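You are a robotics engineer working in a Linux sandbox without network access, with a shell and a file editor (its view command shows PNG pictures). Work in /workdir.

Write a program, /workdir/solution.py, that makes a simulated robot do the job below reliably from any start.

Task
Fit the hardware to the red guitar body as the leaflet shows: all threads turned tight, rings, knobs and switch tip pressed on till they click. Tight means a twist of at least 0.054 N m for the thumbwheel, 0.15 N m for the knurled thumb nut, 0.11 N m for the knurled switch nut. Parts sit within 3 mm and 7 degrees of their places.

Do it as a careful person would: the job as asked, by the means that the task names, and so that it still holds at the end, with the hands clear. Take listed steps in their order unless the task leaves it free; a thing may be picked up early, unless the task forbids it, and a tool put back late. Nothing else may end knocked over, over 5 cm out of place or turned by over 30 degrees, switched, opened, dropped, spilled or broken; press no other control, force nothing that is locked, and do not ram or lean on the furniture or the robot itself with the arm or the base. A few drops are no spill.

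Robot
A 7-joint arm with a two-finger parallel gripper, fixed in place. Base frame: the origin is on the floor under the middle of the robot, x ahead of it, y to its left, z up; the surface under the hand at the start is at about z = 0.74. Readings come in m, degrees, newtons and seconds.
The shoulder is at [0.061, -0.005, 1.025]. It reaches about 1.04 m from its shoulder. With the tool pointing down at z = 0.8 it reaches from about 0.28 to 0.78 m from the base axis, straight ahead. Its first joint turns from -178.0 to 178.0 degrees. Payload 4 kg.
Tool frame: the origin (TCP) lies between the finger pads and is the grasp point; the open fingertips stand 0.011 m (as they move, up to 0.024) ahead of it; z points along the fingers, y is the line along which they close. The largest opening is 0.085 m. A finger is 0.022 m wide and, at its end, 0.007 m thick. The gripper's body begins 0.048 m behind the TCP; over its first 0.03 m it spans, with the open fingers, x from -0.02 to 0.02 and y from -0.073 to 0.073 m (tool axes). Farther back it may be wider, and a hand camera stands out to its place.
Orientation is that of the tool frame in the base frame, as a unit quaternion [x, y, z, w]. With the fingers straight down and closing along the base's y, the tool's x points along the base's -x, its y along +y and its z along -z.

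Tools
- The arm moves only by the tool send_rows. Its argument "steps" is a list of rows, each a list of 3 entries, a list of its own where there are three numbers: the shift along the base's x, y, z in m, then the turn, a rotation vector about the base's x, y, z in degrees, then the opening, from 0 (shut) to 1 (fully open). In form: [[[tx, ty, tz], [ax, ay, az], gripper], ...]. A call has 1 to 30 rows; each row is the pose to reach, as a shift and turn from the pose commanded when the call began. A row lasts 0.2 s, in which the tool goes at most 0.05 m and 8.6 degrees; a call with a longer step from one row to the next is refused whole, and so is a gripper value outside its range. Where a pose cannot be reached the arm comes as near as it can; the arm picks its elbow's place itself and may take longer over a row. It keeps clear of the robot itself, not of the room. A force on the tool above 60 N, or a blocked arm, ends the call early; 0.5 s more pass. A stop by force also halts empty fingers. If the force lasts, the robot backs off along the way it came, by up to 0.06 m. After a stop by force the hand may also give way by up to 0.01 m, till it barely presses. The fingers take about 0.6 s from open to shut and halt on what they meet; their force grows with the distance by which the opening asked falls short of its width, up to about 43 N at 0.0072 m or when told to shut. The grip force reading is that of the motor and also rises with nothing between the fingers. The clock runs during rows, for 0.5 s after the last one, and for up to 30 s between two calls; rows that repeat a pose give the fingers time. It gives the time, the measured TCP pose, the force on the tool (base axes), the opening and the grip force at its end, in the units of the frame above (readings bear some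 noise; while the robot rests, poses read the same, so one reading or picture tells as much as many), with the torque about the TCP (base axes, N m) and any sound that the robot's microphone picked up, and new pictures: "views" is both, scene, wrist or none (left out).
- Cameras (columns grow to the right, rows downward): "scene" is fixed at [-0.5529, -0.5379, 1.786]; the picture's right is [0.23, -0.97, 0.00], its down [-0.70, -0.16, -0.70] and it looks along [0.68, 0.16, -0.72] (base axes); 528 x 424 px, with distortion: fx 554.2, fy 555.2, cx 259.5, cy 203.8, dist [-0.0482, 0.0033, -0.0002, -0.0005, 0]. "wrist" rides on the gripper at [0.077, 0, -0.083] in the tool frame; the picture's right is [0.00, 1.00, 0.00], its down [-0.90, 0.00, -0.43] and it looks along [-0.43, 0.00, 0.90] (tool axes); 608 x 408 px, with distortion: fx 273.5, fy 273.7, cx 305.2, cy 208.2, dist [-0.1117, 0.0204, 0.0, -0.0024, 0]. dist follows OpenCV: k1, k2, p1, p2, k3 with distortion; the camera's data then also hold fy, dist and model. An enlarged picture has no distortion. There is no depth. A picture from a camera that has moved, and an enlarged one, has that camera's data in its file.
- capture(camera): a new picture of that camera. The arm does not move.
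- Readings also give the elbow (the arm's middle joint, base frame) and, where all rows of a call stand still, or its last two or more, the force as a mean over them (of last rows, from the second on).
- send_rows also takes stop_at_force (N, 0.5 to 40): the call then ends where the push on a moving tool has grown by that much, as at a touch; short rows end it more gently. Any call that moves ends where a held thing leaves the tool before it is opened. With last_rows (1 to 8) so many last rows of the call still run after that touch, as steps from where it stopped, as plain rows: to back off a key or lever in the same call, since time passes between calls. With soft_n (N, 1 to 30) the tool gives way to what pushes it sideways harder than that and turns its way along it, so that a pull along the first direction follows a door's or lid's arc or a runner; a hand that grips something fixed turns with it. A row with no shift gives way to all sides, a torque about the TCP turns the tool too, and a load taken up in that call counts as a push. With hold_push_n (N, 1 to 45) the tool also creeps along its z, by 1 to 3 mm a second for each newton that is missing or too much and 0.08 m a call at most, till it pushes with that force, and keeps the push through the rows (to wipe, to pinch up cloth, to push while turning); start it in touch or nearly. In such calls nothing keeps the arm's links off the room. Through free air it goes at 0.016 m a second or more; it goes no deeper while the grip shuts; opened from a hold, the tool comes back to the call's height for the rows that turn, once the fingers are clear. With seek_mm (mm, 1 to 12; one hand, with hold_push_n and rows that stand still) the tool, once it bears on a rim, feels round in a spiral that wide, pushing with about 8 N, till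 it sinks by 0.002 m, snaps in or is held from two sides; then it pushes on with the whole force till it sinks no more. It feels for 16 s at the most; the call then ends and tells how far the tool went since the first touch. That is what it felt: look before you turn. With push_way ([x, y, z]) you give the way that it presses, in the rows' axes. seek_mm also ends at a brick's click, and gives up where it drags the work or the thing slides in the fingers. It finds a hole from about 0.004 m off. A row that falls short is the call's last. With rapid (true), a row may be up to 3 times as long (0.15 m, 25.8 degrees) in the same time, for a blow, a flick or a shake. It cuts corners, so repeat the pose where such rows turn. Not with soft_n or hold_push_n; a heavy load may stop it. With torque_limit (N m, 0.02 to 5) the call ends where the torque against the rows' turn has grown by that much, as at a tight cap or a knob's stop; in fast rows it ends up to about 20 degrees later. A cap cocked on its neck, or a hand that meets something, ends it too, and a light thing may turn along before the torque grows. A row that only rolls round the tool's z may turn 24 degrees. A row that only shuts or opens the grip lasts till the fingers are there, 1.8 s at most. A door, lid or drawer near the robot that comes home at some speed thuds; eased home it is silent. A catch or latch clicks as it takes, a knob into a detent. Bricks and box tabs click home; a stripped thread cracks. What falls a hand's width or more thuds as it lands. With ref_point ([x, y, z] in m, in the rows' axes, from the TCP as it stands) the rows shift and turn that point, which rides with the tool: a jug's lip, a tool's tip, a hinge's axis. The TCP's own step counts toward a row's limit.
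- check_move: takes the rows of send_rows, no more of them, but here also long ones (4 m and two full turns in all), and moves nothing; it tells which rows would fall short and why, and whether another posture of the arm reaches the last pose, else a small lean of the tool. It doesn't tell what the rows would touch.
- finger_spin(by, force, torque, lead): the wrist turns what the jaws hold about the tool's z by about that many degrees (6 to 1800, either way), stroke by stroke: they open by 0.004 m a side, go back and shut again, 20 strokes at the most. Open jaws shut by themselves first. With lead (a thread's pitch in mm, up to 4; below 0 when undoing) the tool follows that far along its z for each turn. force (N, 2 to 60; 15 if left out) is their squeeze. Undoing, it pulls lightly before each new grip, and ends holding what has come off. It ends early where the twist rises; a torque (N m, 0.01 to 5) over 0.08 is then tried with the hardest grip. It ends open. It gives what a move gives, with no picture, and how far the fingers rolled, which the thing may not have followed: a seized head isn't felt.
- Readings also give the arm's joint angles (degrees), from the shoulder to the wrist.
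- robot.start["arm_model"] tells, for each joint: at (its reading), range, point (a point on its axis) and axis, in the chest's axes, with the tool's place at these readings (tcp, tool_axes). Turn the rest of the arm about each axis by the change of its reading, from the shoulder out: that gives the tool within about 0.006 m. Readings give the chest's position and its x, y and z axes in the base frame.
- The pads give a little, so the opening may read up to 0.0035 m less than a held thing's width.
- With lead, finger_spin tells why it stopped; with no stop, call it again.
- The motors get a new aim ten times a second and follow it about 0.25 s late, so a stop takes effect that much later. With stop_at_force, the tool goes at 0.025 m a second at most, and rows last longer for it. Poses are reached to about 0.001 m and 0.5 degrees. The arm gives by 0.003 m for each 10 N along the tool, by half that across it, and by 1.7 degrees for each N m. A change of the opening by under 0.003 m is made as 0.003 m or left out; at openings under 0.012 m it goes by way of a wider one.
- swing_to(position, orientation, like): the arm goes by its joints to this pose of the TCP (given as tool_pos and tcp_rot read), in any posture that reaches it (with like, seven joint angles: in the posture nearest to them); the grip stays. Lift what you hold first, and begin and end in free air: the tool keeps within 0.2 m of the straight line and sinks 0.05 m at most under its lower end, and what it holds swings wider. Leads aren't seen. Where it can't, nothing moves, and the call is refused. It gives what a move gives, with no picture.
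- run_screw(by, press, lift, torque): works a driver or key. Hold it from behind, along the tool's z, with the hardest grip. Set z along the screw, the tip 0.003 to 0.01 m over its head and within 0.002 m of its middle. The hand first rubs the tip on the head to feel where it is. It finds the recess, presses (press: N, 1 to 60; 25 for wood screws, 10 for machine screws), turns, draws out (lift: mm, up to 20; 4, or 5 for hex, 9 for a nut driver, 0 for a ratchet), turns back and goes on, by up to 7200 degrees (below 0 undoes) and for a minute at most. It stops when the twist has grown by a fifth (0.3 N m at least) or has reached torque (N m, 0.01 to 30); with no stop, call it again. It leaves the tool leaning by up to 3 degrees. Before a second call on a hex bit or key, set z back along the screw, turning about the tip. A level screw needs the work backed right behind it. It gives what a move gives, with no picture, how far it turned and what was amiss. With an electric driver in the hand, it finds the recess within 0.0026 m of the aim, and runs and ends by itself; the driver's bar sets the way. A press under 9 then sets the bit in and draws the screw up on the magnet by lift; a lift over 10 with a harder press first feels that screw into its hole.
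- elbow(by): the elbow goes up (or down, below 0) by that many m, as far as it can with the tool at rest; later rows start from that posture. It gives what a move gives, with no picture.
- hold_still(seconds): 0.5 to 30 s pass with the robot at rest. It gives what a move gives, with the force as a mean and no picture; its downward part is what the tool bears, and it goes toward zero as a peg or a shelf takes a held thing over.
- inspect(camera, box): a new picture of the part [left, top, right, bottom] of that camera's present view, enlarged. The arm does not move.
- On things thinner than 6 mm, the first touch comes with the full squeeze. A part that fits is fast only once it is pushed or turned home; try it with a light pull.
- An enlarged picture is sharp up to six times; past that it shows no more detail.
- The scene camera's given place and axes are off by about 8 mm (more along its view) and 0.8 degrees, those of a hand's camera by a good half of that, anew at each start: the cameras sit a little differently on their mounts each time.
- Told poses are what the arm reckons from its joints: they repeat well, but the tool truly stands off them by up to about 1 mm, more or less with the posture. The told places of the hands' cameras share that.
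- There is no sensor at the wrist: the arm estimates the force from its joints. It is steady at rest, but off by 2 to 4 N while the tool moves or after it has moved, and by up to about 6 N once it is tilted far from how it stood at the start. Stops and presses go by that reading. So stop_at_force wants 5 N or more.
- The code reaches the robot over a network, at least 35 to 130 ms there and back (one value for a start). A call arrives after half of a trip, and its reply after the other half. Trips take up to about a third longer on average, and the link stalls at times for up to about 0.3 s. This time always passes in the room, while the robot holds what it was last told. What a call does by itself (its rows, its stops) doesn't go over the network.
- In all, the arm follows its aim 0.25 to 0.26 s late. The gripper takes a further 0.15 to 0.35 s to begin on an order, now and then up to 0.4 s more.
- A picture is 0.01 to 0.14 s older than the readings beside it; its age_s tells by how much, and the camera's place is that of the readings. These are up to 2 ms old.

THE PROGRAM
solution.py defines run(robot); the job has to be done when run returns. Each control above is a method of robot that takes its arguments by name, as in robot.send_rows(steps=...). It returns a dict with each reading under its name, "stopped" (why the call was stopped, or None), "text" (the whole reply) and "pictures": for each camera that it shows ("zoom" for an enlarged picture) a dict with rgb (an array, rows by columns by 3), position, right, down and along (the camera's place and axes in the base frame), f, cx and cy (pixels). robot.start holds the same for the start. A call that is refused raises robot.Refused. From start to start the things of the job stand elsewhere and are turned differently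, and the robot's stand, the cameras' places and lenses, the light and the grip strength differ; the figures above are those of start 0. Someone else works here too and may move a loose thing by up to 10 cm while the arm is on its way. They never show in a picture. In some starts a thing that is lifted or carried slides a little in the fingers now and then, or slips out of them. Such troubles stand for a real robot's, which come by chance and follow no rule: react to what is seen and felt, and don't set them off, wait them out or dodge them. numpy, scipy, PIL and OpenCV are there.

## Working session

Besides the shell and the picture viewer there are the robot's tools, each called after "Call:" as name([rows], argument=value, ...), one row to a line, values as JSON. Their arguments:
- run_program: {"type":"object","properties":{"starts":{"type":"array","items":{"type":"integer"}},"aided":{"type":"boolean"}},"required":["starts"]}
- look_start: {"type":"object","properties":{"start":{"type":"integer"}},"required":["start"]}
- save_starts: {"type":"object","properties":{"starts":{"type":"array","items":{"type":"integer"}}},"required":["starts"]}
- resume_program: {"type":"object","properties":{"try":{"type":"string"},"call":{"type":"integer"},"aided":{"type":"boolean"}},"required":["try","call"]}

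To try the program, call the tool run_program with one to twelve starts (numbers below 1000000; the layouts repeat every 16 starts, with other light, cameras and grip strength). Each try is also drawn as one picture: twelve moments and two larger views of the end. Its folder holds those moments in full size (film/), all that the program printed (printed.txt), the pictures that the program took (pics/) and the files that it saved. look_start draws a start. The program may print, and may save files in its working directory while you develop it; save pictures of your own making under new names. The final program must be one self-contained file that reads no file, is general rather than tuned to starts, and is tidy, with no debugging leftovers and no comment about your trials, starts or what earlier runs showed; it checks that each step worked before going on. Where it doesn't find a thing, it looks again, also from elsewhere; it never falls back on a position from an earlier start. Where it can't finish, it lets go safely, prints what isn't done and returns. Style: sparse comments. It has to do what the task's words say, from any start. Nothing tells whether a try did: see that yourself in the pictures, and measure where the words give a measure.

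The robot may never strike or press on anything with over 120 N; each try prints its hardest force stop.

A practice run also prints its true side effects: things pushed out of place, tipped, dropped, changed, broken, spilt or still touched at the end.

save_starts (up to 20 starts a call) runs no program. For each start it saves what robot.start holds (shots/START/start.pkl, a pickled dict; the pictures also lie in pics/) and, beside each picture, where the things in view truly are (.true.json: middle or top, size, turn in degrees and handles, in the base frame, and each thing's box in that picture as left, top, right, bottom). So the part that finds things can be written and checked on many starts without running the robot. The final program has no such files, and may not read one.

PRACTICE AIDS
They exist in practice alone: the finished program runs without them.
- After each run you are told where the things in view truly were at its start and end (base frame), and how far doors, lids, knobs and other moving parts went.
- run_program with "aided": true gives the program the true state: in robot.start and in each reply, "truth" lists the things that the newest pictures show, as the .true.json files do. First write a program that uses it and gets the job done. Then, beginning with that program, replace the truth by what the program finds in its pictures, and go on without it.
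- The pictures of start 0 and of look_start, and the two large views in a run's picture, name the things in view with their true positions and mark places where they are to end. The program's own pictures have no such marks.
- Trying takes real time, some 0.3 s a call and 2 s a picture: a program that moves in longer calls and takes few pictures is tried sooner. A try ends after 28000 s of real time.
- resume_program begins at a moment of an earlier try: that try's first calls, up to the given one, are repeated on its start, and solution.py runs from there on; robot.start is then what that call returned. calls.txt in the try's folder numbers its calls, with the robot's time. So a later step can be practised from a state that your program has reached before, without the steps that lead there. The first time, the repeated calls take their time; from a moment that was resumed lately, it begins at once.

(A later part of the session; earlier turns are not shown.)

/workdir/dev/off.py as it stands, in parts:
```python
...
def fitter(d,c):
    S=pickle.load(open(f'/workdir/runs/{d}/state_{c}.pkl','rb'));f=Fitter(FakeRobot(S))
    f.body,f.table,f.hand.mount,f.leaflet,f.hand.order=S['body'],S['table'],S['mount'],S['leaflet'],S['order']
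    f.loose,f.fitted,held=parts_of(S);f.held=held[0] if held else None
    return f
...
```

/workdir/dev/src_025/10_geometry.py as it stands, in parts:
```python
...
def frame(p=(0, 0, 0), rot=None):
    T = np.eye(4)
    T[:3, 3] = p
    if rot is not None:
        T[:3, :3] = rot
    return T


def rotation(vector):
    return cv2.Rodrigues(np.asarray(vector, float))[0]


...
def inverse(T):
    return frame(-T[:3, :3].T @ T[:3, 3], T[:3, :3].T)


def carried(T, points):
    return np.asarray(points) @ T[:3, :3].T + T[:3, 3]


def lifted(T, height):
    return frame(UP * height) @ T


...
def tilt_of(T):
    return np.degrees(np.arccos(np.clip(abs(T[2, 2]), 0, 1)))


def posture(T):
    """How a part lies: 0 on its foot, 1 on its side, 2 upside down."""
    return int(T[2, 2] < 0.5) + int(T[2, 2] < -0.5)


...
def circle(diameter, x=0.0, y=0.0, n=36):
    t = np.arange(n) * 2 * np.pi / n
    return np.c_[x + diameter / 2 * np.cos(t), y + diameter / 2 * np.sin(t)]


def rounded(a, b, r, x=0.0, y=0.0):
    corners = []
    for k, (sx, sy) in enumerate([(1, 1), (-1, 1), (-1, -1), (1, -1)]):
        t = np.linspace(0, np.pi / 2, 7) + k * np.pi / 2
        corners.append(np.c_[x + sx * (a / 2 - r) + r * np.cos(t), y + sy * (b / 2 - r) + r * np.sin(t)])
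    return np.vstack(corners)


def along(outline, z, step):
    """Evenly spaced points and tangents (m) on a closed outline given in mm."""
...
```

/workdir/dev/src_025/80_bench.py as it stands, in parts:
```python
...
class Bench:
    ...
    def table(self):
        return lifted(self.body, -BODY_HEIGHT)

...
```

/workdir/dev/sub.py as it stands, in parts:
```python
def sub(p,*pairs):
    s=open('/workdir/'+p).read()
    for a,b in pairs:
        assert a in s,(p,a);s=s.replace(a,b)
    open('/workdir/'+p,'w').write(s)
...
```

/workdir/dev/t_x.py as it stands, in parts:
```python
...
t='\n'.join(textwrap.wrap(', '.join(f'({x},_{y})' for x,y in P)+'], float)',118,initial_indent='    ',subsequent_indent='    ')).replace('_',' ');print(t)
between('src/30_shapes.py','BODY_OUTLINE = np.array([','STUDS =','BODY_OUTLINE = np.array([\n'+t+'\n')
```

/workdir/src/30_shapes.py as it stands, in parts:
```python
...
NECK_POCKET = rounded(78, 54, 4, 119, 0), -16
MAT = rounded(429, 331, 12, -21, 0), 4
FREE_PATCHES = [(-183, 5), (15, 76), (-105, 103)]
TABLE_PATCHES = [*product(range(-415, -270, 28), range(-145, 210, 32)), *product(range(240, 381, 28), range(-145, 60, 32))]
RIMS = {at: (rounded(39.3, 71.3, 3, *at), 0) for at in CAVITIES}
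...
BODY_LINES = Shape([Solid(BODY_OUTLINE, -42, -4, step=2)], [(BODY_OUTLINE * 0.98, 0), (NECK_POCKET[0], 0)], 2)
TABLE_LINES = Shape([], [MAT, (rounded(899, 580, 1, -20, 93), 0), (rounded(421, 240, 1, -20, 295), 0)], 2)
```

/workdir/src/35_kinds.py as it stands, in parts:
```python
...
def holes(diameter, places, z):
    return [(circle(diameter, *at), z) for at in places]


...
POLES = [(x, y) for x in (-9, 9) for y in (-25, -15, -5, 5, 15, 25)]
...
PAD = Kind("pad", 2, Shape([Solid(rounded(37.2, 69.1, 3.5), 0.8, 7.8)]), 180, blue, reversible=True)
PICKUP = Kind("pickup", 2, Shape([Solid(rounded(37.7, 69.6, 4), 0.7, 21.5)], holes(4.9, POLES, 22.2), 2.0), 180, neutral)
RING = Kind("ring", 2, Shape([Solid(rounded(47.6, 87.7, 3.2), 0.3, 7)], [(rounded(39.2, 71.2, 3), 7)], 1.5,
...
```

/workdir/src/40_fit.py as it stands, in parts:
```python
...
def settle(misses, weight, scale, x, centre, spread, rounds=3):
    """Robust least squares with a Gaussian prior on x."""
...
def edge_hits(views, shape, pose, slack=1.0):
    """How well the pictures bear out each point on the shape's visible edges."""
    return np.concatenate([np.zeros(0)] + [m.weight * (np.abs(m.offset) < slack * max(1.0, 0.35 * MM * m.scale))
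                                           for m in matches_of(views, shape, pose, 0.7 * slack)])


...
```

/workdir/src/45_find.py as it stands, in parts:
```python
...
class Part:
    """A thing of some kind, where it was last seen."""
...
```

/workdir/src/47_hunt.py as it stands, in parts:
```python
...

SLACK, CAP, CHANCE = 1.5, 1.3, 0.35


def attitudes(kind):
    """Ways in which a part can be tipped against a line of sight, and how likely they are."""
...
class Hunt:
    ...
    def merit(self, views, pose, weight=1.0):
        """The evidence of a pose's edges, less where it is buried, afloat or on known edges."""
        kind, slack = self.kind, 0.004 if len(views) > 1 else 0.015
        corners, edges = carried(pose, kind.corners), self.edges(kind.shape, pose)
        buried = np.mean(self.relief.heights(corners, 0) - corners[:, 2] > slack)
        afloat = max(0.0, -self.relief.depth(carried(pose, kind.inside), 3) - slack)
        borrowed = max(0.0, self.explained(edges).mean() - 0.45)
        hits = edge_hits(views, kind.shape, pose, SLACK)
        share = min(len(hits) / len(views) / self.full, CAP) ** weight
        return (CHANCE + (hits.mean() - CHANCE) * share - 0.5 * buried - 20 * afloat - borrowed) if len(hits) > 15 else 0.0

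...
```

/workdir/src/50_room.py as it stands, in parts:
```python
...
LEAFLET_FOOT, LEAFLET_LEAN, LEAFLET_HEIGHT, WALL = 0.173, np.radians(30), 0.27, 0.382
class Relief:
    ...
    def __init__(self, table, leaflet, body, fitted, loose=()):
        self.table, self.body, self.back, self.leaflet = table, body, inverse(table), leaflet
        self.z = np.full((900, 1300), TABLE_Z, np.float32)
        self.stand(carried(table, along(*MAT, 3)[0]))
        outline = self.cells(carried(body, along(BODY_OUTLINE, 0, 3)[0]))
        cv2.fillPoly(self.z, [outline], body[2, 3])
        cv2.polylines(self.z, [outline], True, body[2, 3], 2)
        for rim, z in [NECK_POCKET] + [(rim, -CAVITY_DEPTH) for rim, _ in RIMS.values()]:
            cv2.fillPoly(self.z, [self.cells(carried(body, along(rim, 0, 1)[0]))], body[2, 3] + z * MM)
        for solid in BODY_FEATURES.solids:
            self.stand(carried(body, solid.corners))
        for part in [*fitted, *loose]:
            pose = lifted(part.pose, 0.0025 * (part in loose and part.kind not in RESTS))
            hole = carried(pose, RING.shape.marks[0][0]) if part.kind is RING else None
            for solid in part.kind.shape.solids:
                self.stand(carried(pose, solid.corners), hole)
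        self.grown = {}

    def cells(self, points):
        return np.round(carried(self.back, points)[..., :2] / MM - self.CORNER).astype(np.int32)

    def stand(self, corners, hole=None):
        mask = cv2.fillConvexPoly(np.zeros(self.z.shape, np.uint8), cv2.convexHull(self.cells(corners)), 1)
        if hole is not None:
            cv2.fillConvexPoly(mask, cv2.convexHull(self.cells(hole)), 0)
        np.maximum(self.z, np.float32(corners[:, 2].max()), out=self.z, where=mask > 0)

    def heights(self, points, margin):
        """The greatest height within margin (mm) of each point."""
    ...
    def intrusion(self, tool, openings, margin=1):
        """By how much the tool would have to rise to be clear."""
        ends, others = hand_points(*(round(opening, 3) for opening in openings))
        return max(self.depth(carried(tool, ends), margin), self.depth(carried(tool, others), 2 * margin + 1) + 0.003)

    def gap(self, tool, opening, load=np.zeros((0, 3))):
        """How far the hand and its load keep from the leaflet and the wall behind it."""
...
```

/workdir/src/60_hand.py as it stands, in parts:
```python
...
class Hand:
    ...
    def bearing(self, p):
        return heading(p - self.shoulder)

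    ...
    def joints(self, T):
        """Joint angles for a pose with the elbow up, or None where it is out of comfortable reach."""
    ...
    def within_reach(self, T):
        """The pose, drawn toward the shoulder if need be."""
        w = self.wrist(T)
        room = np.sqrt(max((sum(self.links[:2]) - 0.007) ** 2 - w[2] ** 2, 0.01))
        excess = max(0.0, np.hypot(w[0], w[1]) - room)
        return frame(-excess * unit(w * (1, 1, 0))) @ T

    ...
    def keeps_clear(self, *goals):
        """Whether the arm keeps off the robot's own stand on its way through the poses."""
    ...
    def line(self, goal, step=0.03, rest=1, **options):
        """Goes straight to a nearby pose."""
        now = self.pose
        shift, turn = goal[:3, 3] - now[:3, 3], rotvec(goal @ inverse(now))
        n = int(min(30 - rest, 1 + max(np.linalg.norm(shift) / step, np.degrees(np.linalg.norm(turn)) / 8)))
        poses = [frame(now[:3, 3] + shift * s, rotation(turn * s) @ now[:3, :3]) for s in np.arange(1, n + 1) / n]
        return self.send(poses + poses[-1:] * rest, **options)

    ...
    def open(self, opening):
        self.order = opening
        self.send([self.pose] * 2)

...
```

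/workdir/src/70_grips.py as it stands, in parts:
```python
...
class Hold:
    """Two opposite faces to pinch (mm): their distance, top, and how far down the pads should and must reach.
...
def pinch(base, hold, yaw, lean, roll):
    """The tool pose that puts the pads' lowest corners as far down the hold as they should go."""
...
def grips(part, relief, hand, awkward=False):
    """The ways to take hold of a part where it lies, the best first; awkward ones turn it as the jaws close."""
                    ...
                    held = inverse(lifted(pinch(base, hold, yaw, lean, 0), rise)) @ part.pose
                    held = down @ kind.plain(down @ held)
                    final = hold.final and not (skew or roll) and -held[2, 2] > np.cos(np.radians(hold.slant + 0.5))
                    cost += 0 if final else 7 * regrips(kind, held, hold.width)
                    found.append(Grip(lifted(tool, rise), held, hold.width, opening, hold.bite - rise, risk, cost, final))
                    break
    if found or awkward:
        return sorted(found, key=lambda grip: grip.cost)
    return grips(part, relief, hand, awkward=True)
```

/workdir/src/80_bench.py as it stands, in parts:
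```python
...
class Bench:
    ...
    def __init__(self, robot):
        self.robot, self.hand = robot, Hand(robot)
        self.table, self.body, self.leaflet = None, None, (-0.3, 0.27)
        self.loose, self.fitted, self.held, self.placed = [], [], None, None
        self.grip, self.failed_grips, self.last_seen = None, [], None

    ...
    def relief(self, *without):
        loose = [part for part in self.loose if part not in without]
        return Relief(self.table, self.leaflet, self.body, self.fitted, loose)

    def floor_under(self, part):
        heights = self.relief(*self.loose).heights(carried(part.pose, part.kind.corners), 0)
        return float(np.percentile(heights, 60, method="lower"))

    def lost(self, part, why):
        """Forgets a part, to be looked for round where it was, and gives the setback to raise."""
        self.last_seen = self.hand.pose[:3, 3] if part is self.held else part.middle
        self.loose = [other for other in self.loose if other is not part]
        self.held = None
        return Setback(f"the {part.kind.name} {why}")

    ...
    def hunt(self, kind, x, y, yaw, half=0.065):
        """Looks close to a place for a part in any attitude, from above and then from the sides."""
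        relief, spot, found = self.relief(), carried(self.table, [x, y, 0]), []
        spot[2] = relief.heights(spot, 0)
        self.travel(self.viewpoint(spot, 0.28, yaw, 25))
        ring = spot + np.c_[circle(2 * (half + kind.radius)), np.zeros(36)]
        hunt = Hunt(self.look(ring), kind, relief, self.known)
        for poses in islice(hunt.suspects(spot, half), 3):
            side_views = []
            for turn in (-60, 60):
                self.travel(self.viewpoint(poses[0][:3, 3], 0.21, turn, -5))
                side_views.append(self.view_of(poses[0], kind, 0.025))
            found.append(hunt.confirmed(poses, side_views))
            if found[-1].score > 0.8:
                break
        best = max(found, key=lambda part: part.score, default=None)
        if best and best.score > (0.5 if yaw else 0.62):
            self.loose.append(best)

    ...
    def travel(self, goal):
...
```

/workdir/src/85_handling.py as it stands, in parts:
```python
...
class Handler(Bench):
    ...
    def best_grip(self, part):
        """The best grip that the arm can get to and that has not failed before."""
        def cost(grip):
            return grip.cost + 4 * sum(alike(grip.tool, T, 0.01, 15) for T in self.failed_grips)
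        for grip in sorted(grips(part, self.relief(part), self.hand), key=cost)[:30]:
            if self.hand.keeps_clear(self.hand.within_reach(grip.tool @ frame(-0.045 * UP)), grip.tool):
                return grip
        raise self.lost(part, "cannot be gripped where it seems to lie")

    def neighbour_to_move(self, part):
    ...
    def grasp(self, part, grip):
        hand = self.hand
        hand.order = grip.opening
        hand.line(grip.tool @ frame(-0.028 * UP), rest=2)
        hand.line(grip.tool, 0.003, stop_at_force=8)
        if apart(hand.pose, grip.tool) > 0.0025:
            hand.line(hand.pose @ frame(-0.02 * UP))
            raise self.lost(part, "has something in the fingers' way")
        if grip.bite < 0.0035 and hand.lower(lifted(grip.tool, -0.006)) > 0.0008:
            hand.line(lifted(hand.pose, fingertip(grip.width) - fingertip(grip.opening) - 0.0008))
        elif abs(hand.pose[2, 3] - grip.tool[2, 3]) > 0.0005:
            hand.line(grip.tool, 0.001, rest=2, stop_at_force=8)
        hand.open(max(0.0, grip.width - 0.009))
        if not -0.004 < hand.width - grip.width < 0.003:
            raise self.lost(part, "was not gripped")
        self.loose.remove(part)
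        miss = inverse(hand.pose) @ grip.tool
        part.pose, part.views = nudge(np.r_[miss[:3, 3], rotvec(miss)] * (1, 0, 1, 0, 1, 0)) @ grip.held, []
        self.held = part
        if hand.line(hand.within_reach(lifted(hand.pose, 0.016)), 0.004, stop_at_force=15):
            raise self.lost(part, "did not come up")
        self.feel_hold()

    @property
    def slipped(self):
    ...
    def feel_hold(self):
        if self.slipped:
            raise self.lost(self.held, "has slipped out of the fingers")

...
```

```bash
cd /workdir; python3 - <<'E'
exec(open('dev/sub.py').read())
sub('src/35_kinds.py',("holes(4.9, POLES","holes(4.6, POLES"))
sub('src/50_room.py',("""        outline = self.cells(carried(body""","""        self.stand(carried(table, box(leaflet, (LEAFLET_FOOT - 0.006, WALL), (0, 0.02))))
        outline = self.cells(carried(body"""))
sub('src/47_hunt.py',("SLACK, CAP, CHANCE = 1.5, 1.3, 0.35\n\n\n",""),
("edge_hits(views, kind.shape, pose, SLACK)","edge_hits(views, kind.shape, pose, 1.5)"),
("self.full, CAP)","self.full, 1.3)"),
("        return (CHANCE + (hits.mean() - CHANCE) * share - 0.5 * buried - 20 * afloat - borrowed) if len(hits) > 15 else 0.0","        return 0.35 + (hits.mean() - 0.35) * share - 0.5 * buried - 20 * afloat - borrowed if len(hits) > 15 else 0.0"))
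sub('src/80_bench.py',("best.score > (0.5 if yaw else 0.62)","best.score > (0.58 if yaw else 0.66)"),("found[-1].score > 0.8","found[-1].score > 0.75"))
E
cat dev/q.sh dev/p.sh dev/drops.sh; for d in runs/029_start*; do echo $d; awk '/===== switch washer/{f=1;next} /=====/{f=0} f' $d/printed.txt | grep -E "approach|grasp|Setback|DROP|RESULT" | cut -c1-125 | head -24; done | head -120
```

```text
#!/bin/bash
# like p.sh, without move lines
/workdir/dev/p.sh $1 $2 ${3:-140} | grep -v '^ #\|check_body\|^ check '
#!/bin/bash
# usage: p.sh RUN_START ranges [width]
sed -n "$2" /workdir/runs/$1/printed.txt | sed -e 's/the twist at the wrist rose to the torque asked for/TIGHT/; s/by=20 //; s/ lead=0.05//; s/fingers rolled/roll/; s/  */ /g; s/\[ /[/g; s/ \]/]/g; s/-0\. /0 /g; s/\. / /g; s/\.\]/]/g; s/send stop_a=/stop/' | cut -c1-${3:-150}
#!/bin/bash
for d in /workdir/runs/$1*; do echo "--- $(basename $d): $(awk '/^DROP/{n=NR;s=0} /^Setback/{s++} /^RESULT/{t=$0;sub(/RESULT /,"",t);sub(/^ok /,"",t); printf "%s%s; ", t, (s||$2=="FAIL")?" ("s" sb @"n")":""} /Error/{printf "%s @%d; ",$0,NR}' $d/printed.txt)"; done
runs/029_start0
 [390] approach switch washer final=True risk=1.3 cost=2.0 tilt=2 width=36 open=44 held=[-2.2 -0.  21.3]
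 [394] grasp w=35.7 g=42
DROP switch washer [101.3 110. ] from 97
 [422] approach switch washer final=True risk=3.3 cost=4.2 tilt=0 width=36 open=47 held=[-0.   0.  22.7]
 [427] grasp FAILED sup [0.26, 0.97]
Setback: the switch washer was not gripped.
 [450] approach switch washer final=True risk=3.3 cost=4.4 tilt=0 width=36 open=47 held=[-0.   0.  22.7]
 [455] grasp FAILED sup [0.29, 0.96]
Setback: the switch washer was not gripped.
 [478] approach switch washer final=True risk=3.1 cost=4.3 tilt=0 width=36 open=47 held=[-0.   0.  22.6]
 [483] grasp FAILED sup [0.28, 0.96]
Setback: the switch washer was not gripped.
 [509] approach switch washer final=True risk=3.1 cost=4.5 tilt=0 width=36 open=47 held=[-0.   0.  22.6]
 [514] grasp FAILED sup [0.33, 0.94]
Setback: the switch washer was not gripped.
 [567] approach switch washer final=True risk=3.1 cost=4.3 tilt=10 width=36 open=47 held=[-2.9  0.  24. ]
 [572] grasp FAILED sup [0.34, 0.99]
Setback: the switch washer was not gripped.
 [605] approach switch washer final=True risk=3.2 cost=4.0 tilt=0 width=36 open=47 held=[ 0.  -0.  22.6]
 [611] grasp FAILED sup [0.3, 0.98]
Setback: the switch washer was not gripped.
 [634] approach switch washer final=True risk=3.0 cost=4.5 tilt=15 width=36 open=47 held=[ 6.   0.  23.9]
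 [639] grasp FAILED sup [0.2, 0.98]
Setback: the switch washer was not gripped.
runs/029_start1
 [498] approach switch washer final=True risk=0.0 cost=0.1 tilt=0 width=36 open=47 held=[ 0.  -0.  18.5]
 [502] grasp w=35.1 g=51
DROP switch washer [-232.     8.5] from 86
 [533] approach switch washer final=True risk=3.7 cost=5.6 tilt=15 width=36 open=47 held=[ 6.1 -0.  24.3]
 [538] grasp FAILED sup [0.83, 0.81]
Setback: the switch washer was not gripped.
 [557] approach FAILED sup [0.91, 0.98]
Setback: the switch washer cannot be gripped where it seems to lie.
 [579] approach switch washer final=True risk=3.8 cost=6.5 tilt=30 width=36 open=47 held=[ 9.7 -0.  23.8]
 [584] grasp FAILED sup [0.67, 0.82]
Setback: the switch washer was not gripped.
 [608] approach switch washer final=True risk=3.6 cost=5.9 tilt=10 width=36 open=47 held=[-3.  -0.  24.3]
 [613] grasp FAILED sup [0.29, 0.98]
Setback: the switch washer was not gripped.
 [655] approach switch washer final=True risk=3.2 cost=5.2 tilt=15 width=36 open=47 held=[ 6. -0. 24.]
 [660] grasp FAILED sup [0.9, 0.86]
Setback: the switch washer was not gripped.
 [679] approach FAILED sup [0.91, 0.99]
Setback: the switch washer cannot be gripped where it seems to lie.
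 [702] approach switch washer final=True risk=3.1 cost=5.8 tilt=20 width=36 open=47 held=[-7.7 -0.  23.8]
 [708] grasp w=33.2 g=30
RESULT ok switch washer 346s
runs/029_start10
 [539] approach switch washer final=True risk=0.0 cost=0.0 tilt=0 width=36 open=47 held=[ 0.  -0.  18.5]
 [543] grasp w=35.2 g=37
DROP switch washer [-222.3   57.4] from 106
 [571] approach ring final=False risk=0.0 cost=9.2 tilt=0 width=8 open=19 held=[-0.  39.7 24.9]
 [575] grasp w=8.4 g=47
 [586] approach FAILED sup [0.64, 0.89]
Setback: the switch washer cannot be gripped where it seems to lie.
 [607] approach FAILED sup [0.29, 0.95]
Setback: the switch washer cannot be gripped where it seems to lie.
 [643] approach switch washer final=True risk=4.0 cost=5.5 tilt=10 width=36 open=47 held=[-3.  -0.  24.5]
 [649] grasp w=33.2 g=27
RESULT ok switch washer 173s
runs/029_start2
runs/029_start3
 [1166] approach switch washer final=True risk=0.0 cost=0.0 tilt=0 width=36 open=47 held=[ 0.   0.  18.5]
 [1170] grasp w=35.5 g=48
DROP switch washer [168.8  92.7] from 81
 [1197] approach switch washer final=True risk=3.5 cost=4.3 tilt=0 width=36 open=47 held=[ 0.  -0.  22.8]
 [1202] grasp FAILED sup [0.88, 0.93]
Setback: the switch washer was not gripped.
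 [1228] approach switch washer final=True risk=3.7 cost=4.6 tilt=0 width=36 open=47 held=[ 0.  -0.  22.9]
 [1234] grasp FAILED sup [0.87, 0.97]
Setback: the switch washer was not gripped.
 [1266] approach switch washer final=True risk=3.9 cost=4.6 tilt=0 width=36 open=47 held=[ 0.  -0.  23.1]
 [1271] grasp FAILED sup [0.32, 0.97]
Setback: the switch washer was not gripped.
 [1303] approach switch washer final=True risk=3.9 cost=5.0 tilt=0 width=36 open=47 held=[ 0. -0. 23.]
 [1309] grasp FAILED sup [0.79, 0.95]
Setback: the switch washer was not gripped.
 [1347] approach switch washer final=True risk=3.0 cost=3.8 tilt=0 width=36 open=47 held=[-0.   0.  22.5]
 [1353] grasp FAILED sup [0.81, 0.97]
Setback: the switch washer was not gripped.
 [1372] approach FAILED sup [0.83, 0.97]
Setback: the switch washer cannot be gripped where it seems to lie.
 [1399] approach FAILED sup [0.35, 0.95]
Setback: the switch washer cannot be gripped where it seems to lie.
 [1421] approach switch washer final=True risk=3.9 cost=5.7 tilt=20 width=36 open=47 held=[-7.8 -0.  24.3]
 [1427] grasp FAILED sup [0.23, 0.98]
runs/029_start4
 [981] approach ring final=True risk=1.3 cost=1.7 tilt=1 width=48 open=56 held=[-0.   0.  22.9]
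 [985] grasp w=47.9 g=64
 [1000] approach switch washer final=True risk=0.3 cost=0.6 tilt=1 width=36 open=47 held=[-2.2 -0.  21.3]
 [1004] grasp w=36.1 g=64
DROP switch washer [113.6  79.7] from 110
 [1031] approach FAILED sup [0.28, 0.92]
Setback: the switch washer cannot be gripped where it seems to lie.
 [1049] approach FAILED sup [0.93, 0.96]
Setback: the switch washer cannot be gripped where it seems to lie.
 [1073] approach FAILED sup [0.9, 0.85]
Setback: the switch washer cannot be gripped where it seems to lie.
 [1100] approach FAILED sup [0.88, 0.93]
Setback: the switch washer cannot be gripped where it seems to lie.
 [1136] approach switch washer final=True risk=3.8 cost=4.7 tilt=0 width=36 open=47 held=[ 0. -0. 23.]
 [1142] grasp FAILED sup [0.89, 0.88]
Setback: the switch washer was not gripped.
 [1165] approach switch washer final=True risk=3.5 cost=5.0 tilt=15 width=36 open=47 held=[ 6.1 -0.  24.2]
 [1172] grasp w=33.3 g=50
RESULT ok switch washer 246s
runs/029_start5
 [95] approach switch washer final=True risk=0.0 cost=0.0 tilt=0 width=36 open=47 held=[-0.  -0.  18.5]
 [99] grasp w=35.5 g=37
DROP switch washer [ 51.  106.1] from 88
 [128] approach switch washer final=True risk=1.0 cost=2.8 tilt=10 width=36 open=44 held=[-2.2 -0.  20.2]
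 [131] grasp FAILED sup [0.9, 0.94]
Setback: the switch washer has something in the fingers' way.
 [157] approach switch washer final=True risk=1.0 cost=2.9 tilt=10 width=36 open=44 held=[-2.3 -0.  20.4]
 [160] grasp FAILED sup [0.89, 0.96]
Setback: the switch washer has something in the fingers' way.
 [185] approach switch washer final=True risk=1.0 cost=2.9 tilt=10 width=36 open=44 held=[-2.3 -0.  20.4]
 [188] grasp FAILED sup [0.92, 0.96]
Setback: the switch washer has something in the fingers' way.
```

```bash
cd /workdir; n=$(grep -n "\[422\] approach" runs/029_start0/printed.txt | cut -d: -f1); dev/p.sh 029_start0 "$n,+34p" 170; python3 dev/show.py 4 0.6 029_start0:421,422,423,431,432,440,449,450 2>&1 | tail -3; cat dev/show.py
```

```text
 [422] approach switch washer final=True risk=3.3 cost=4.2 tilt=0 width=36 open=47 held=[0 0 22.7]
 #424 stop8 p[106.7 109.4 22.9] F[0.3 -1.1 -0.2] w47.1 j=58,11 
 #425 stop7 p[107.2 110.2 21.8] F[0.6 -0.8 0.5] w47.1 j=59,12 row 7: touch 
 [427] grasp FAILED sup [0.26, 0.97]
Setback: the switch washer was not gripped.
 [433] check_body [0 0 0] rot[0 0 0] seen [(0.86, '[0.2 0 -0.6] rot[-0.1 -0.3 -0]')]
 suspect n=9 top=1.01 score=0.88 at [147.7 98.5 47.1] z.up=1.00
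 [446] hunt [147.9 98.5 0] found [('switch washer', '[147.6 98.5 46.1] rot[-0.2 0.4 62.6]', 0.88)]
 FOUND score 0.88 tilt 0 true [148 98.5 47] tilt 0 off 0
 [446] scan [141.8 96.5 0] found [('switch washer', '[147.6 98.5 46.1] rot[-0.2 0.4 62.6]', 0.88)]
 [449] watch [147.7 98.7 46.2] rot[0 0.1 21.6] sup 0.96
 [450] approach switch washer final=True risk=3.3 cost=4.4 tilt=0 width=36 open=47 held=[0 0 22.7]
 #452 stop8 p[112.2 112.1 22.5] F[0.6 -0.1 0.2] w47.1 j=60,30 
 #453 stop7 p[113.1 112.3 22] F[0.7 0.5 1.6] w47.1 j=60,30 row 7: touch 
 [455] grasp FAILED sup [0.29, 0.96]
Setback: the switch washer was not gripped.
 [461] check_body [0 0 0] rot[0 0 0] seen [(0.86, '[0.1 -0.1 -0.6] rot[0 -0.6 0]')]
 suspect n=11 top=1.01 score=0.90 at [149.2 99.2 47.4] z.up=1.00
 [474] hunt [149.1 99.2 0] found [('switch washer', '[149.2 99.2 46.4] rot[0 0.1 -10.1]', 0.9)]
 FOUND score 0.90 tilt 0 true [149.4 99.9 47] tilt 0 off 1
 [474] scan [147.7 98.7 0] found [('switch washer', '[149.2 99.2 46.4] rot[0 0.1 -10.1]', 0.9)]
 [477] watch [149.2 99.3 46.3] rot[0 0.1 -40] sup 0.96
 [478] approach switch washer final=True risk=3.1 cost=4.3 tilt=0 width=36 open=47 held=[0 0 22.6]
 #480 stop8 p[113.6 112.7 23.2] F[-0.8 -0.9 0] w47.1 j=60,49 
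 #481 stop7 p[114.1 113.6 21.7] F[-0.1 0 0.2] w47.7 j=61,48 row 8: touch 
 [483] grasp FAILED sup [0.28, 0.96]
Setback: the switch washer was not gripped.
 [489] check_body [0 0 0] rot[0 0 0] seen [(0.85, '[0.2 0 -0.5] rot[0 -0.5 0]')]
 suspect n=11 top=1.01 score=0.94 at [149.5 99.6 47.2] z.up=1.00
 [502] hunt [149.4 99.5 0] found [('switch washer', '[149.5 99.5 46.2] rot[-0.2 0.3 68.5]', 0.94)]
 FOUND score 0.94 tilt 0 true [149.4 99.9 47] tilt 0 off 0
 [502] scan [149.2 99.3 0] found [('switch washer', '[149.5 99.5 46.2] rot[-0.2 0.3 68.5]', 0.94)]
 [505] watch [149.4 99.6 46.3] rot[0 0.1 26.7] sup 1.00
 [508] watch [149.4 99.4 46.3] rot[0 0.1 45.7] sup 0.94
 [509] approach switch washer final=True risk=3.1 cost=4.5 tilt=0 width=36 open=47 held=[0 0 22.6]
# usage: show.py cols scale run:call ...   -> v/a.png
exec(open('/workdir/dev/off.py').read())
cols,sc=int(sys.argv[1]),float(sys.argv[2]);ims=[];C={}
for a in sys.argv[3:]:
    r,cs=a.split(':');d=glob.glob(f'/workdir/runs/{r}')[0]
    if d not in C: C[d]={e['call']:e for e in loadrun(d)['log'] if 'pic' in e}
    for c in cs.split(','):
        c=int(c) if c!='last' else max(C[d]);k=min(C[d],key=lambda x:abs(x-c));im=np.ascontiguousarray(C[d][k]['view'].rgb).copy()
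        cv2.putText(im,f'{r} {k}',(4,16),0,.55,(0,255,0),2);ims.append(im)
sheet(ims,cols,'/workdir/v/a.png',sc)
```

```bash
cd /workdir; dev/drops.sh 029 | fold -w 220
```

```text
--- 029_start0: ring 71s; pad 67s; bridge 51s; tailpiece 45s; tailpiece 41s; gold knob 81s; FAIL switch washer 707s it takes too long (14 sb @180); pad 103s; tailpiece 66s; switch tip 57s; FAIL black pickup 704s it takes
 too long (12 sb @495); 
--- 029_start1: switch tip 83s; tailpiece 48s; pad 44s; black knob 125s (2 sb @94); black knob 37s; switch tip 114s; switch nut 41s; switch washer 346s (6 sb @220); black pickup 247s (2 sb @307); pad 39s; tailpiece 67s; 
tailpiece 364s (1 sb @455); 
--- 029_start10: bridge 48s; ring 46s; tailpiece 43s; tailpiece 42s; tailpiece 45s; switch nut 41s; switch tip 46s; black pickup 66s; switch washer 173s (2 sb @246); thumbwheel 40s; switch nut 362s (3 sb @325); black kno
b 42s; ring 42s; thumbwheel 74s; pad 58s; black pickup 168s (1 sb @529); thumb nut 40s; bridge 44s; tailpiece 101s; 
--- 029_start2: bridge 64s; tailpiece 359s (1 sb @46); pickguard 58s; bridge 47s; thumb nut 43s; pad 40s; switch tip 46s; tailpiece 47s; tailpiece 55s; bridge 203s; switch nut 41s; thumbwheel 39s; tailpiece 46s; tailpiec
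e 71s; FAIL bridge 730s it takes too long (1 sb @435); 
--- 029_start3: FAIL bridge 740s it takes too long (0 sb @11); switch tip 136s; thumbwheel 40s; switch nut 40s; black pickup 155s (1 sb @192); FAIL pickguard 740s it takes too long (14 sb @240); switch washer 700s (13 sb
 @409); 
--- 029_start4: tailpiece 47s; black pickup 164s (1 sb @33); FAIL switch tip 541s too many setbacks in a row (16 sb @86); thumb nut 42s; ring 66s; gold knob 42s; thumbwheel 40s; black knob 39s; pickguard 115s (1 sb @338)
; bridge 62s; switch washer 246s (5 sb @428); bridge 170s; ring 43s; tailpiece 48s; pickguard 148s (1 sb @592); 
--- 029_start5: tailpiece 70s; FAIL switch washer 716s it takes too long (13 sb @41); black pickup 226s (1 sb @195); FAIL bridge 711s it takes too long (3 sb @261); black knob 41s; ring 42s; switch nut 40s; gold knob 79s
; tailpiece 41s; black pickup 89s (1 sb @491); 
--- 029_start7: thumb nut 38s; bridge 70s; FAIL bridge 712s it takes too long (1 sb @64); switch tip 49s; thumbwheel 39s; thumb nut 41s; tailpiece 346s (1 sb @316); FAIL switch washer 715s it takes too long (5 sb @381); 
--- 029_start8: black pickup 169s (1 sb @10); bridge 49s; black knob 145s; tailpiece 40s; tailpiece 41s; switch tip 91s; black pickup 165s (1 sb @214); switch washer 132s (2 sb @263); switch washer 131s (2 sb @380); gold
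 knob 41s; tailpiece 70s; black pickup 66s; bridge 50s; switch nut 41s; black knob 42s; black pickup 161s (1 sb @587); 
--- 029_start9: black pickup 154s (1 sb @10); pad 37s; gold knob 38s; black pickup 173s (1 sb @101); bridge 249s; thumb nut 39s; FAIL switch tip 656s too many setbacks in a row (16 sb @227); switch nut 39s; black pickup 
126s; tailpiece 318s (3 sb @433); ring 42s; bridge 207s; 
```

```bash
cd /workdir; dev/q.sh 029_start4 "86,112p" 150 | head -20; echo; dev/q.sh 029_start9 "227,256p" 150| head -20; echo; dev/q.sh 029_start0 "495,530p" 150| head -24; echo; dev/q.sh 029_start3 "240,275p" 150| head -20
```

```text
DROP switch tip [42.1 -35.8] from 108
 [225] scan [42.6 -36 0] found []
 [229] scan [42.6 -36 70] found []
 [234] scan [42.6 -36 -70] found []
 suspect n=20 top=0.66 score=0.78 at [43.1 -18.9 30.7] z.up=0.03
 [243] hunt [42.6 -36 0] found [('switch tip', '[40.6 -10.5 30.4] rot[55.9 74.6 -57.9]', 0.78)]
 FOUND score 0.78 tilt 88 no truth
 [243] approach FAILED sup [0.76, 0.64]
Setback: the switch tip cannot be gripped where it seems to lie.
 suspect n=20 top=0.85 score=0.77 at [43 -19 30.7] z.up=0.03
 [261] hunt [45.7 -17.4 0] found [('switch tip', '[40.5 -10.6 30.5] rot[56.4 74.9 -57.8]', 0.77)]
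 FOUND score 0.77 tilt 89 no truth
 [261] scan [43.1 -18.9 0] found [('switch tip', '[40.5 -10.6 30.5] rot[56.4 74.9 -57.8]', 0.77)]
 [261] approach FAILED sup [0.75, 0.83]
Setback: the switch tip cannot be gripped where it seems to lie.
 suspect n=20 top=0.85 score=0.78 at [43 -19 30.6] z.up=0.03
 [279] hunt [45.8 -17.4 0] found [('switch tip', '[40.6 -10.6 30.3] rot[56.3 74.6 -58.1]', 0.78)]
 FOUND score 0.78 tilt 88 no truth
 [279] scan [43 -19 0] found [('switch tip', '[40.6 -10.6 30.3] rot[56.3 74.6 -58.1]', 0.78)]
 [279] approach FAILED sup [0.75, 0.82]

DROP switch tip [129.3 79.7] from 120
 suspect n=20 top=0.58 score=0.00 at [139.3 196.1 7.7] z.up=-1.00
 [584] hunt [135.9 208.5 0] found []
 [584] scan [129 80.1 0] found []
 suspect n=19 top=0.56 score=0.00 at [130.5 193 10.3] z.up=-0.05
 [601] hunt [138 209.3 70] found []
 [601] scan [129 80.1 70] found []
 suspect n=20 top=0.86 score=0.76 at [159.8 35.4 8.5] z.up=-0.01
 [616] hunt [160.1 34.5 -70] found [('switch tip', '[154.7 42.5 8.5] rot[42.5 82.9 -42.3]', 0.76)]
 FOUND score 0.76 tilt 90 no truth
 [616] scan [129 80.1 -70] found [('switch tip', '[154.7 42.5 8.5] rot[42.5 82.9 -42.3]', 0.76)]
 [616] approach FAILED sup [0.77, 0.87]
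Setback: the switch tip cannot be gripped where it seems to lie.
 suspect n=20 top=0.85 score=0.62 at [159.8 35.4 8.5] z.up=-0.01
 [634] hunt [159.7 35.4 0] found [('switch tip', '[154.8 42.5 8.5] rot[42.7 82.8 -42.5]', 0.62)]
 FOUND score 0.62 tilt 90 no truth
 [634] scan [159.8 35.4 0] found [('switch tip', '[154.8 42.5 8.5] rot[42.7 82.8 -42.5]', 0.62)]
 [634] approach FAILED sup [0.63, 0.87]
Setback: the switch tip cannot be gripped where it seems to lie.
 suspect n=20 top=0.86 score=0.62 at [159.9 35.5 8.6] z.up=-0.00

DROP pickup [-221.1 14.7] from 119
 suspect n=20 top=0.79 score=0.57 at [-226.1 98.2 15.3] z.up=-1.00
 [1267] hunt [-226.2 99.5 0] found []
 [1267] scan [-191.6 22.9 0] found []
 suspect n=20 top=0.79 score=0.62 at [-226 98.1 15] z.up=-1.00
 [1281] hunt [-226.4 98.8 70] found [('pickup', '[-226.1 97.8 25.8] rot[-88.2 155.4 1.6]', 0.62)]
 FOUND score 0.62 tilt 178 true [-226 98.8 15] tilt 0 off 1
 [1281] scan [-191.6 22.9 70] found [('pickup', '[-226.1 97.8 25.8] rot[-88.2 155.4 1.6]', 0.62)]
 [1281] approach FAILED sup [0.73, 0.85]
Setback: the pickup cannot be gripped where it seems to lie.
 suspect n=20 top=0.73 score=0.59 at [-226.2 98.2 15.3] z.up=-1.00
 [1299] hunt [-225.9 98.6 0] found []
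 [1299] scan [-226 98.1 0] found []
 suspect n=20 top=0.69 score=0.63 at [-226.1 98.2 15.1] z.up=-1.00
 [1313] hunt [-226.2 98.4 70] found [('pickup', '[-226.3 98 25.9] rot[-88.2 155.3 1.4]', 0.63)]
 FOUND score 0.63 tilt 178 true [-226 98.8 15] tilt 0 off 1
 [1313] scan [-226 98.1 70] found [('pickup', '[-226.3 98 25.9] rot[-88.2 155.3 1.4]', 0.63)]
 [1313] approach FAILED sup [0.74, 0.8]
Setback: the pickup cannot be gripped where it seems to lie.
 suspect n=20 top=0.74 score=0.56 at [-226.2 98.2 15.2] z.up=-1.00
 [1331] hunt [-226.1 98.4 0] found []
 [1331] scan [-226.1 98.2 0] found []
 suspect n=20 top=0.72 score=0.60 at [-226.1 98.2 15.2] z.up=-1.00
 [1345] hunt [-226.2 98.6 70] found [('pickup', '[-226.2 97.9 25.9] rot[-88 155.7 1.9]', 0.6)]

DROP pickguard [54.1 -73.4] from 93
 suspect n=20 top=0.89 score=0.80 at [74.2 -89.9 54.2] z.up=0.94
 [744] hunt [74.6 -89.8 0] found [('pickguard', '[73.8 -90.1 53.1] rot[14.8 18.7 121]', 0.8)]
 FOUND score 0.80 tilt 20 true [73.8 -88 54] tilt 20 off 2
 [744] scan [54.7 -73.4 0] found [('pickguard', '[73.8 -90.1 53.1] rot[14.8 18.7 121]', 0.8)]
 [747] watch [74.1 -90 53.1] rot[15 19.2 120.9] sup 0.93
 [748] approach pickguard final=False risk=5.9 cost=22.8 tilt=17 width=46 open=82 held=[-2.8 3.2 22.6]
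 [753] grasp FAILED sup [0.82, 0.93]
Setback: the pickguard was not gripped.
 suspect n=20 top=0.93 score=0.80 at [73.6 -89 54.4] z.up=0.94
 [771] hunt [73.4 -89 0] found [('pickguard', '[73.2 -89.1 53.2] rot[15 18.4 119.7]', 0.8)]
 FOUND score 0.80 tilt 20 true [73.1 -87.3 54] tilt 20 off 2
 [771] scan [74.5 -89.9 0] found [('pickguard', '[73.2 -89.1 53.2] rot[15 18.4 119.7]', 0.8)]
 [774] watch [73.4 -89 53.2] rot[15.1 18.7 119.7] sup 0.90
 [775] approach pickguard final=False risk=5.3 cost=22.8 tilt=17 width=41 open=76 held=[17.1 3.3 26.3]
 [780] grasp FAILED sup [0.84, 0.9]
Setback: the pickguard was not gripped.
 suspect n=20 top=0.92 score=0.81 at [71.7 -87.7 54.3] z.up=0.94
 [798] hunt [71.7 -87.7 0] found [('pickguard', '[71.3 -87.8 53.1] rot[15.5 17.6 114.5]', 0.81)]
 FOUND score 0.81 tilt 20 true [71.7 -85.9 54] tilt 21 off 2
```

```bash
cd /workdir; dev/p.sh 029_start3 "247,256p" 170; dev/q.sh 029_start3 "276,400p" 150 | grep -E "approach|Setb|FOUND" | head -30; python3 dev/show.py 3 0.7 029_start3:739,741,744,747,774,801 2>&1 | tail -3
```

```text
 [748] approach pickguard final=False risk=5.9 cost=22.8 tilt=17 width=46 open=82 held=[-2.8 3.2 22.6]
 #750 stop8 p[78.9 -89.2 30] F[-1.8 -1 -0.9] w82.1 j=53,47 
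 #751 stop7 p[78.5 -89.3 24.9] F[-2.5 -0.8 2] w82.1 j=52,47 
 [753] grasp FAILED sup [0.82, 0.93]
Setback: the pickguard was not gripped.
 [758] check_body [0 0 0] rot[0 0 0] seen [(0.86, '[-0.2 -0.9 -1] rot[-0.1 -0.3 -0.2]')]
 suspect n=20 top=0.93 score=0.80 at [73.6 -89 54.4] z.up=0.94
 [771] hunt [73.4 -89 0] found [('pickguard', '[73.2 -89.1 53.2] rot[15 18.4 119.7]', 0.8)]
 FOUND score 0.80 tilt 20 true [73.1 -87.3 54] tilt 20 off 2
 [771] scan [74.5 -89.9 0] found [('pickguard', '[73.2 -89.1 53.2] rot[15 18.4 119.7]', 0.8)]
 FOUND score 0.77 tilt 20 true [72.4 -83.8 55] tilt 21 off 1
 [831] approach pickguard final=False risk=4.8 cost=21.6 tilt=18 width=46 open=71 held=[18.8 -4 25.7]
Setback: the pickguard was not gripped.
 FOUND score 0.83 tilt 20 true [73.1 -84.5 55] tilt 21 off 2
 [880] approach pickguard final=False risk=4.2 cost=22.3 tilt=17 width=46 open=82 held=[-15.4 3.9 27]
Setback: the pickguard was not gripped.
 FOUND score 0.82 tilt 20 true [72.4 -83.8 55] tilt 21 off 2
 [906] approach pickguard final=False risk=7.0 cost=23.6 tilt=20 width=41 open=66 held=[16.9 3.7 27.3]
Setback: the pickguard was not gripped.
 FOUND score 0.83 tilt 20 true [68.9 -81.7 55] tilt 21 off 2
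 [935] approach pickguard final=False risk=5.9 cost=22.9 tilt=19 width=46 open=71 held=[18.6 -4.3 26.3]
Setback: the pickguard was not gripped.
 FOUND score 0.79 tilt 20 true [71 -81 55] tilt 21 off 1
 [965] approach pickguard final=False risk=5.8 cost=23.8 tilt=36 width=46 open=82 held=[-11 -3.2 21]
Setback: the pickguard was not gripped.
 FOUND score 0.79 tilt 20 true [71 -81 55] tilt 21 off 1
 [995] approach pickguard final=False risk=5.7 cost=24.2 tilt=24 width=46 open=82 held=[9.5 -4.2 32.8]
Setback: the pickguard was not gripped.
 FOUND score 0.81 tilt 20 true [71 -81 55] tilt 21 off 2
 [1036] approach pickguard final=False risk=5.6 cost=24.5 tilt=18 width=41 open=76 held=[-13.6 -3.4 28.2]
Setback: the pickguard was not gripped.
 FOUND score 0.81 tilt 21 true [68.9 -80.2 55] tilt 22 off 2
 [1064] approach pickguard final=False risk=6.6 cost=24.8 tilt=26 width=41 open=76 held=[7.8 3.7 33]
Setback: the pickguard was not gripped.
 FOUND score 0.82 tilt 20 true [69.6 -79.5 55] tilt 21 off 2
 [1092] approach pickguard final=False risk=5.2 cost=23.7 tilt=24 width=46 open=82 held=[-9.7 4.1 32.5]
Setback: the pickguard was not gripped.
 FOUND score 0.77 tilt 20 true [70.3 -78.8 54] tilt 21 off 2
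 [1120] approach pickguard final=False risk=6.3 cost=25.2 tilt=53 width=46 open=82 held=[-10.4 3.3 21.8]
Setback: the pickguard was not gripped.
```

View /workdir/v/a.png

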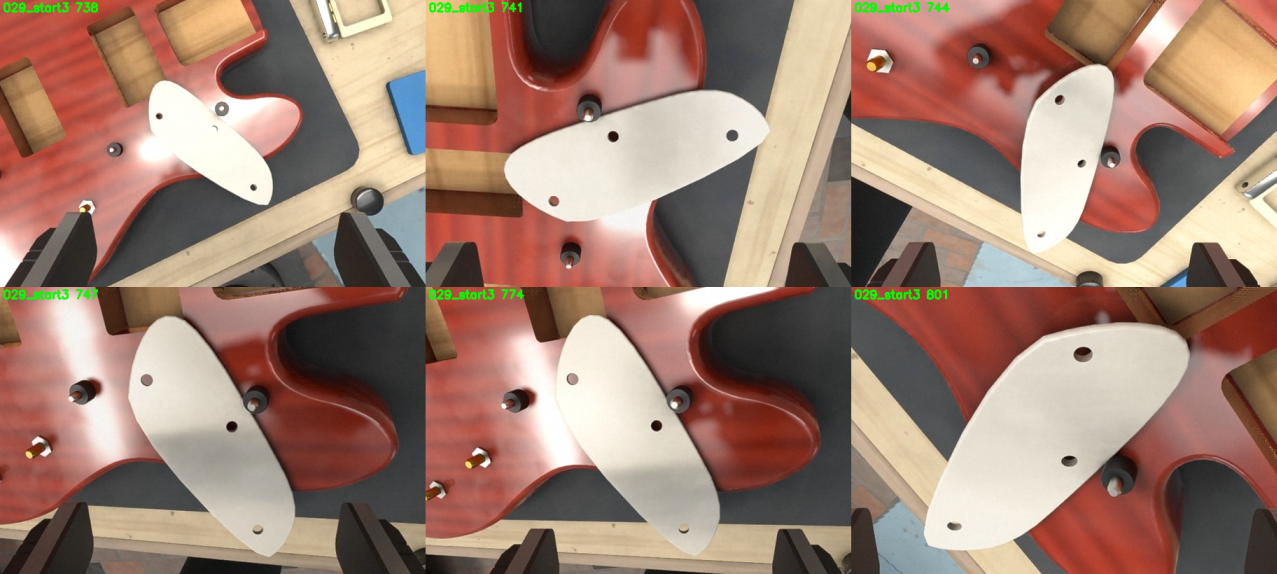

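```bash
cd /workdir; python3 - <<'E'
exec(open('dev/sub.py').read())
sub('src/30_shapes.py',("MAT = rounded(429, 331, 12, -21, 0), 4\n","MAT = rounded(429, 331, 12, -21, 0), 4\nTABLE = rounded(899, 580, 1, -20, 93), 0\n"),
("[MAT, (rounded(899, 580, 1, -20, 93), 0), (","[MAT, TABLE, ("))
sub('src/50_room.py',("""np.full((900, 1300), TABLE_Z, np.float32)
        self.stand(carried(table, along(*MAT, 3)[0]))
""","""np.full((900, 1300), TABLE_Z - 0.01, np.float32)
        for surface in (TABLE, MAT):
            self.stand(carried(table, along(*surface, 3)[0]))
"""))
sub('src/70_grips.py',("""    return grips(part, relief, hand, awkward=True)
""",'''    return grips(part, relief, hand, awkward=True)


def drags(part, relief, floor, hand):
    """Tool poses with the shut fingertips on a part, and shifts that slide it toward open ground, the best first."""
    kind, points = part.kind, carried(part.pose, part.kind.inside)

    def overlap(shift):
        return np.sum(relief.heights(points + shift, 0) - points[:, 2] > 0.002)

    def crowding(shift):
        uneven = [np.abs(relief.heights(points + shift, margin) - floor).clip(0, 0.01).mean() for margin in (0, 7, 15, 25)]
        return np.dot(uneven, (3, 1, 1, 1))
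    shifts = [np.r_[way, 0] for length in (0.011, 0.022, 0.036) for way in circle(2 * length, n=18)]
    shifts = [shift for shift in shifts if max(overlap(shift * s) for s in np.linspace(0.1, 1, 10)) <= overlap(0)]
    top = frame(part.middle + UP * (kind.postures[posture(part.pose)] @ kind.middle)[2, 3])
    spots = [(0, 0), *circle(max(12, 0.6 * kind.width / MM), n=8)]
    tools = [pinch(top, Hold(0, 0, 0, 0, at=at), hand.bearing(part.middle) + yaw, lean, 0)
             for lean, at, yaw in product((0, 15, -15, 30), spots, sorted(range(-120, 121, 30), key=abs))]

    def free(T):
        return hand.joints(lifted(T, 0.01)) and relief.intrusion(T, [0], 2) < -0.001 and relief.gap(T, 0) > 0.008
    tools = [tool for tool in tools if free(tool)]
    for shift in sorted(shifts, key=crowding):
        for tool in tools:
            if all(free(frame(shift * s) @ tool) for s in (1, 0.67, 0.33)):
                yield tool, shift
                break
'''))
sub('src/85_handling.py',("""        for grip in sorted(grips(part, self.relief(part), self.hand), key=cost)[:30]:
            if self.hand.keeps_clear(self.hand.within_reach(grip.tool @ frame(-0.045 * UP)), grip.tool):
                return grip
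        raise self.lost(part, "cannot be gripped where it seems to lie")
""","""        if self.fumbles >= 3 and self.drag(part):
            raise self.lost(part, "had to be dragged to a better place")
        for grip in sorted(grips(part, self.relief(part), self.hand), key=cost)[:30]:
            if self.can_enter(grip.tool):
                return grip
        self.fumbles += 3 if len(part.views) > 2 else 0
        raise self.lost(part, "cannot be gripped where it seems to lie")

    def can_enter(self, tool):
        return self.hand.keeps_clear(self.hand.within_reach(tool @ frame(-0.045 * UP)), tool)

    def drag(self, part):
        \"\"\"Slides a part under the fingertips to where there is more room; tells whether there was a way.\"\"\"
        hand, self.fumbles = self.hand, 0
        for tool, shift in islice(drags(part, self.relief(part), self.floor_under(part), hand), 8):
            if self.can_enter(tool):
                hand.order = 0.0
                self.travel(hand.within_reach(tool @ frame(-0.035 * UP)))
                hand.settle(tool @ frame(-0.012 * UP))
                hand.line(tool @ frame(0.004 * UP), 0.001, stop_at_force=6)
                hand.line(frame(shift) @ hand.pose, 0.002, hold_push_n=5, push_way=[0, 0, -1], stop_at_force=12)
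                hand.line(hand.within_reach(hand.pose @ frame(-0.04 * UP)), 0.01)
                part.pose = frame(shift) @ part.pose
                return True
        return False
"""),
("""        hand.order = grip.opening
        hand.line(grip.tool @ frame(-0.028""","""        hand.order = grip.opening
        self.fumbles += 1
        hand.line(grip.tool @ frame(-0.028"""),
("""            raise self.lost(part, "did not come up")
        self.feel_hold()
""","""            raise self.lost(part, "did not come up")
        self.feel_hold()
        self.fumbles = 0
"""))
sub('src/80_bench.py',("self.grip, self.failed_grips, self.last_seen = None, [], None","self.grip, self.failed_grips, self.fumbles, self.last_seen = None, [], 0, None"))
E
cat > dev/t_drag.py <<'E'
exec(open('/workdir/dev/off.py').read())
d='029_start4';c=sorted(int(s.split('_')[-1][:-4]) for s in glob.glob(f'/workdir/runs/{d}/state_*.pkl'))[0]
f=fitter(d,c)
def P(kind,p,rv): return Part(kind,f.table@frame(np.array(p)*MM,rotation(np.radians(rv))))
for p in [P(TIP,[40.6,-10.5,30.4],[55.9,74.6,-57.9]),P(TIP,[154.7,42.5,8.5],[42.5,82.9,-42.3]),P(PICKUP,[-226,98.3,4],[0,0,-31]),P(GUARD,[73.8,-90.1,53.1],[14.8,18.7,121]),
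  P(WHEEL,[-55,26,26],[0,0,0]),P(WHEEL,[90,17,30],[0,0,0]),P(KNOB,[120,-53,4],[0,0,0]),P(WASHER,[-45,0,26],[0,0,0]),P(WASHER,[148,98.5,46],[0,0,0]),P(KNOB,[20,-120,4],[0,0,0]),P(WHEEL,[20,-117,4],[0,0,0])]:
    f.loose=[q for q in f.loose if q.kind in RESTS];t=time.time()
    for n in range(3):
        G=grips(p,f.relief(),f.hand);t1=time.time()
        D=list(islice(drags(p,f.relief(),f.floor_under(p),f.hand),1))
        print(p.kind.name,(carried(inverse(f.table),p.middle)*1e3).round(),'grip',G and (round(G[0].cost,1),round(G[0].risk,1)),'drag',[((f.table[:3,:3].T@s*1e3).round(),round(tilt_of(T))) for T,s in D],f'{t1-t:.1f} {time.time()-t1:.1f}');t=time.time()
        if not D or G and G[0].risk<3: break
        p.pose=frame(D[0][1])@p.pose
E
timeout 500 python3 dev/t_drag.py
```

```text
switch tip [ 43. -19.  31.] grip [] drag [(array([-0., 11.,  0.]), 0)] 1.7 0.2
switch tip [43. -8. 31.] grip (np.float64(12.8), np.float64(4.8)) drag [(array([-0., 11.,  0.]), 0)] 0.1 0.2
switch tip [43.  3. 31.] grip (np.float64(11.0), np.float64(3.1)) drag [(array([  0., -11.,  -0.]), 0)] 0.1 0.2
switch tip [160.  35.   8.] grip [] drag [] 1.5 0.2
pickup [-226.   98.   15.] grip (np.float64(8.2), np.float64(0.5)) drag [(array([-8., 21.,  0.]), 0)] 0.1 0.2
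pickguard [ 74. -90.  54.] grip (np.float64(22.4), np.float64(5.6)) drag [(array([-4., 10.,  0.]), 0)] 0.5 0.2
pickguard [ 70. -80.  54.] grip (np.float64(22.8), np.float64(5.3)) drag [(array([-23.,  28.,   0.]), 0)] 0.3 0.2
pickguard [ 47. -52.  54.] grip (np.float64(11.9), np.float64(6.1)) drag [(array([-10.,  -6.,   0.]), 0)] 0.3 0.2
thumbwheel [-55.  26.  29.] grip [] drag [] 0.9 0.2
thumbwheel [90. 17. 33.] grip [] drag [(array([ 31., -18.,  -0.]), 15)] 0.9 0.2
thumbwheel [121.  -1.  32.] grip (np.float64(0.6), np.float64(0.4)) drag [(array([11.,  2., -0.]), 0)] 0.3 0.2
knob [120. -53.  10.] grip [] drag [] 2.1 0.2
switch washer [-45.  -0.  27.] grip [] drag [(array([-0., 11.,  0.]), 0)] 0.9 0.2
switch washer [-45.  11.  27.] grip [] drag [(array([  0., -11.,  -0.]), 0)] 0.9 0.2
switch washer [-45.  -0.  27.] grip [] drag [(array([-0., 11.,  0.]), 0)] 0.9 0.2
switch washer [148.  98.  47.] grip (np.float64(4.6), np.float64(3.7)) drag [(array([22., -4., -0.]), 0)] 0.2 0.2
switch washer [170.  95.  47.] grip (np.float64(4.4), np.float64(3.7)) drag [(array([-7., -8.,  0.]), 0)] 0.2 0.2
switch washer [163.  86.  47.] grip (np.float64(4.6), np.float64(3.7)) drag [(array([ 4., 10., -0.]), 0)] 0.2 0.2
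knob [  20. -120.   10.] grip [] drag [] 1.8 0.2
thumbwheel [  20. -117.    7.] grip [] drag [] 0.7 0.2
```

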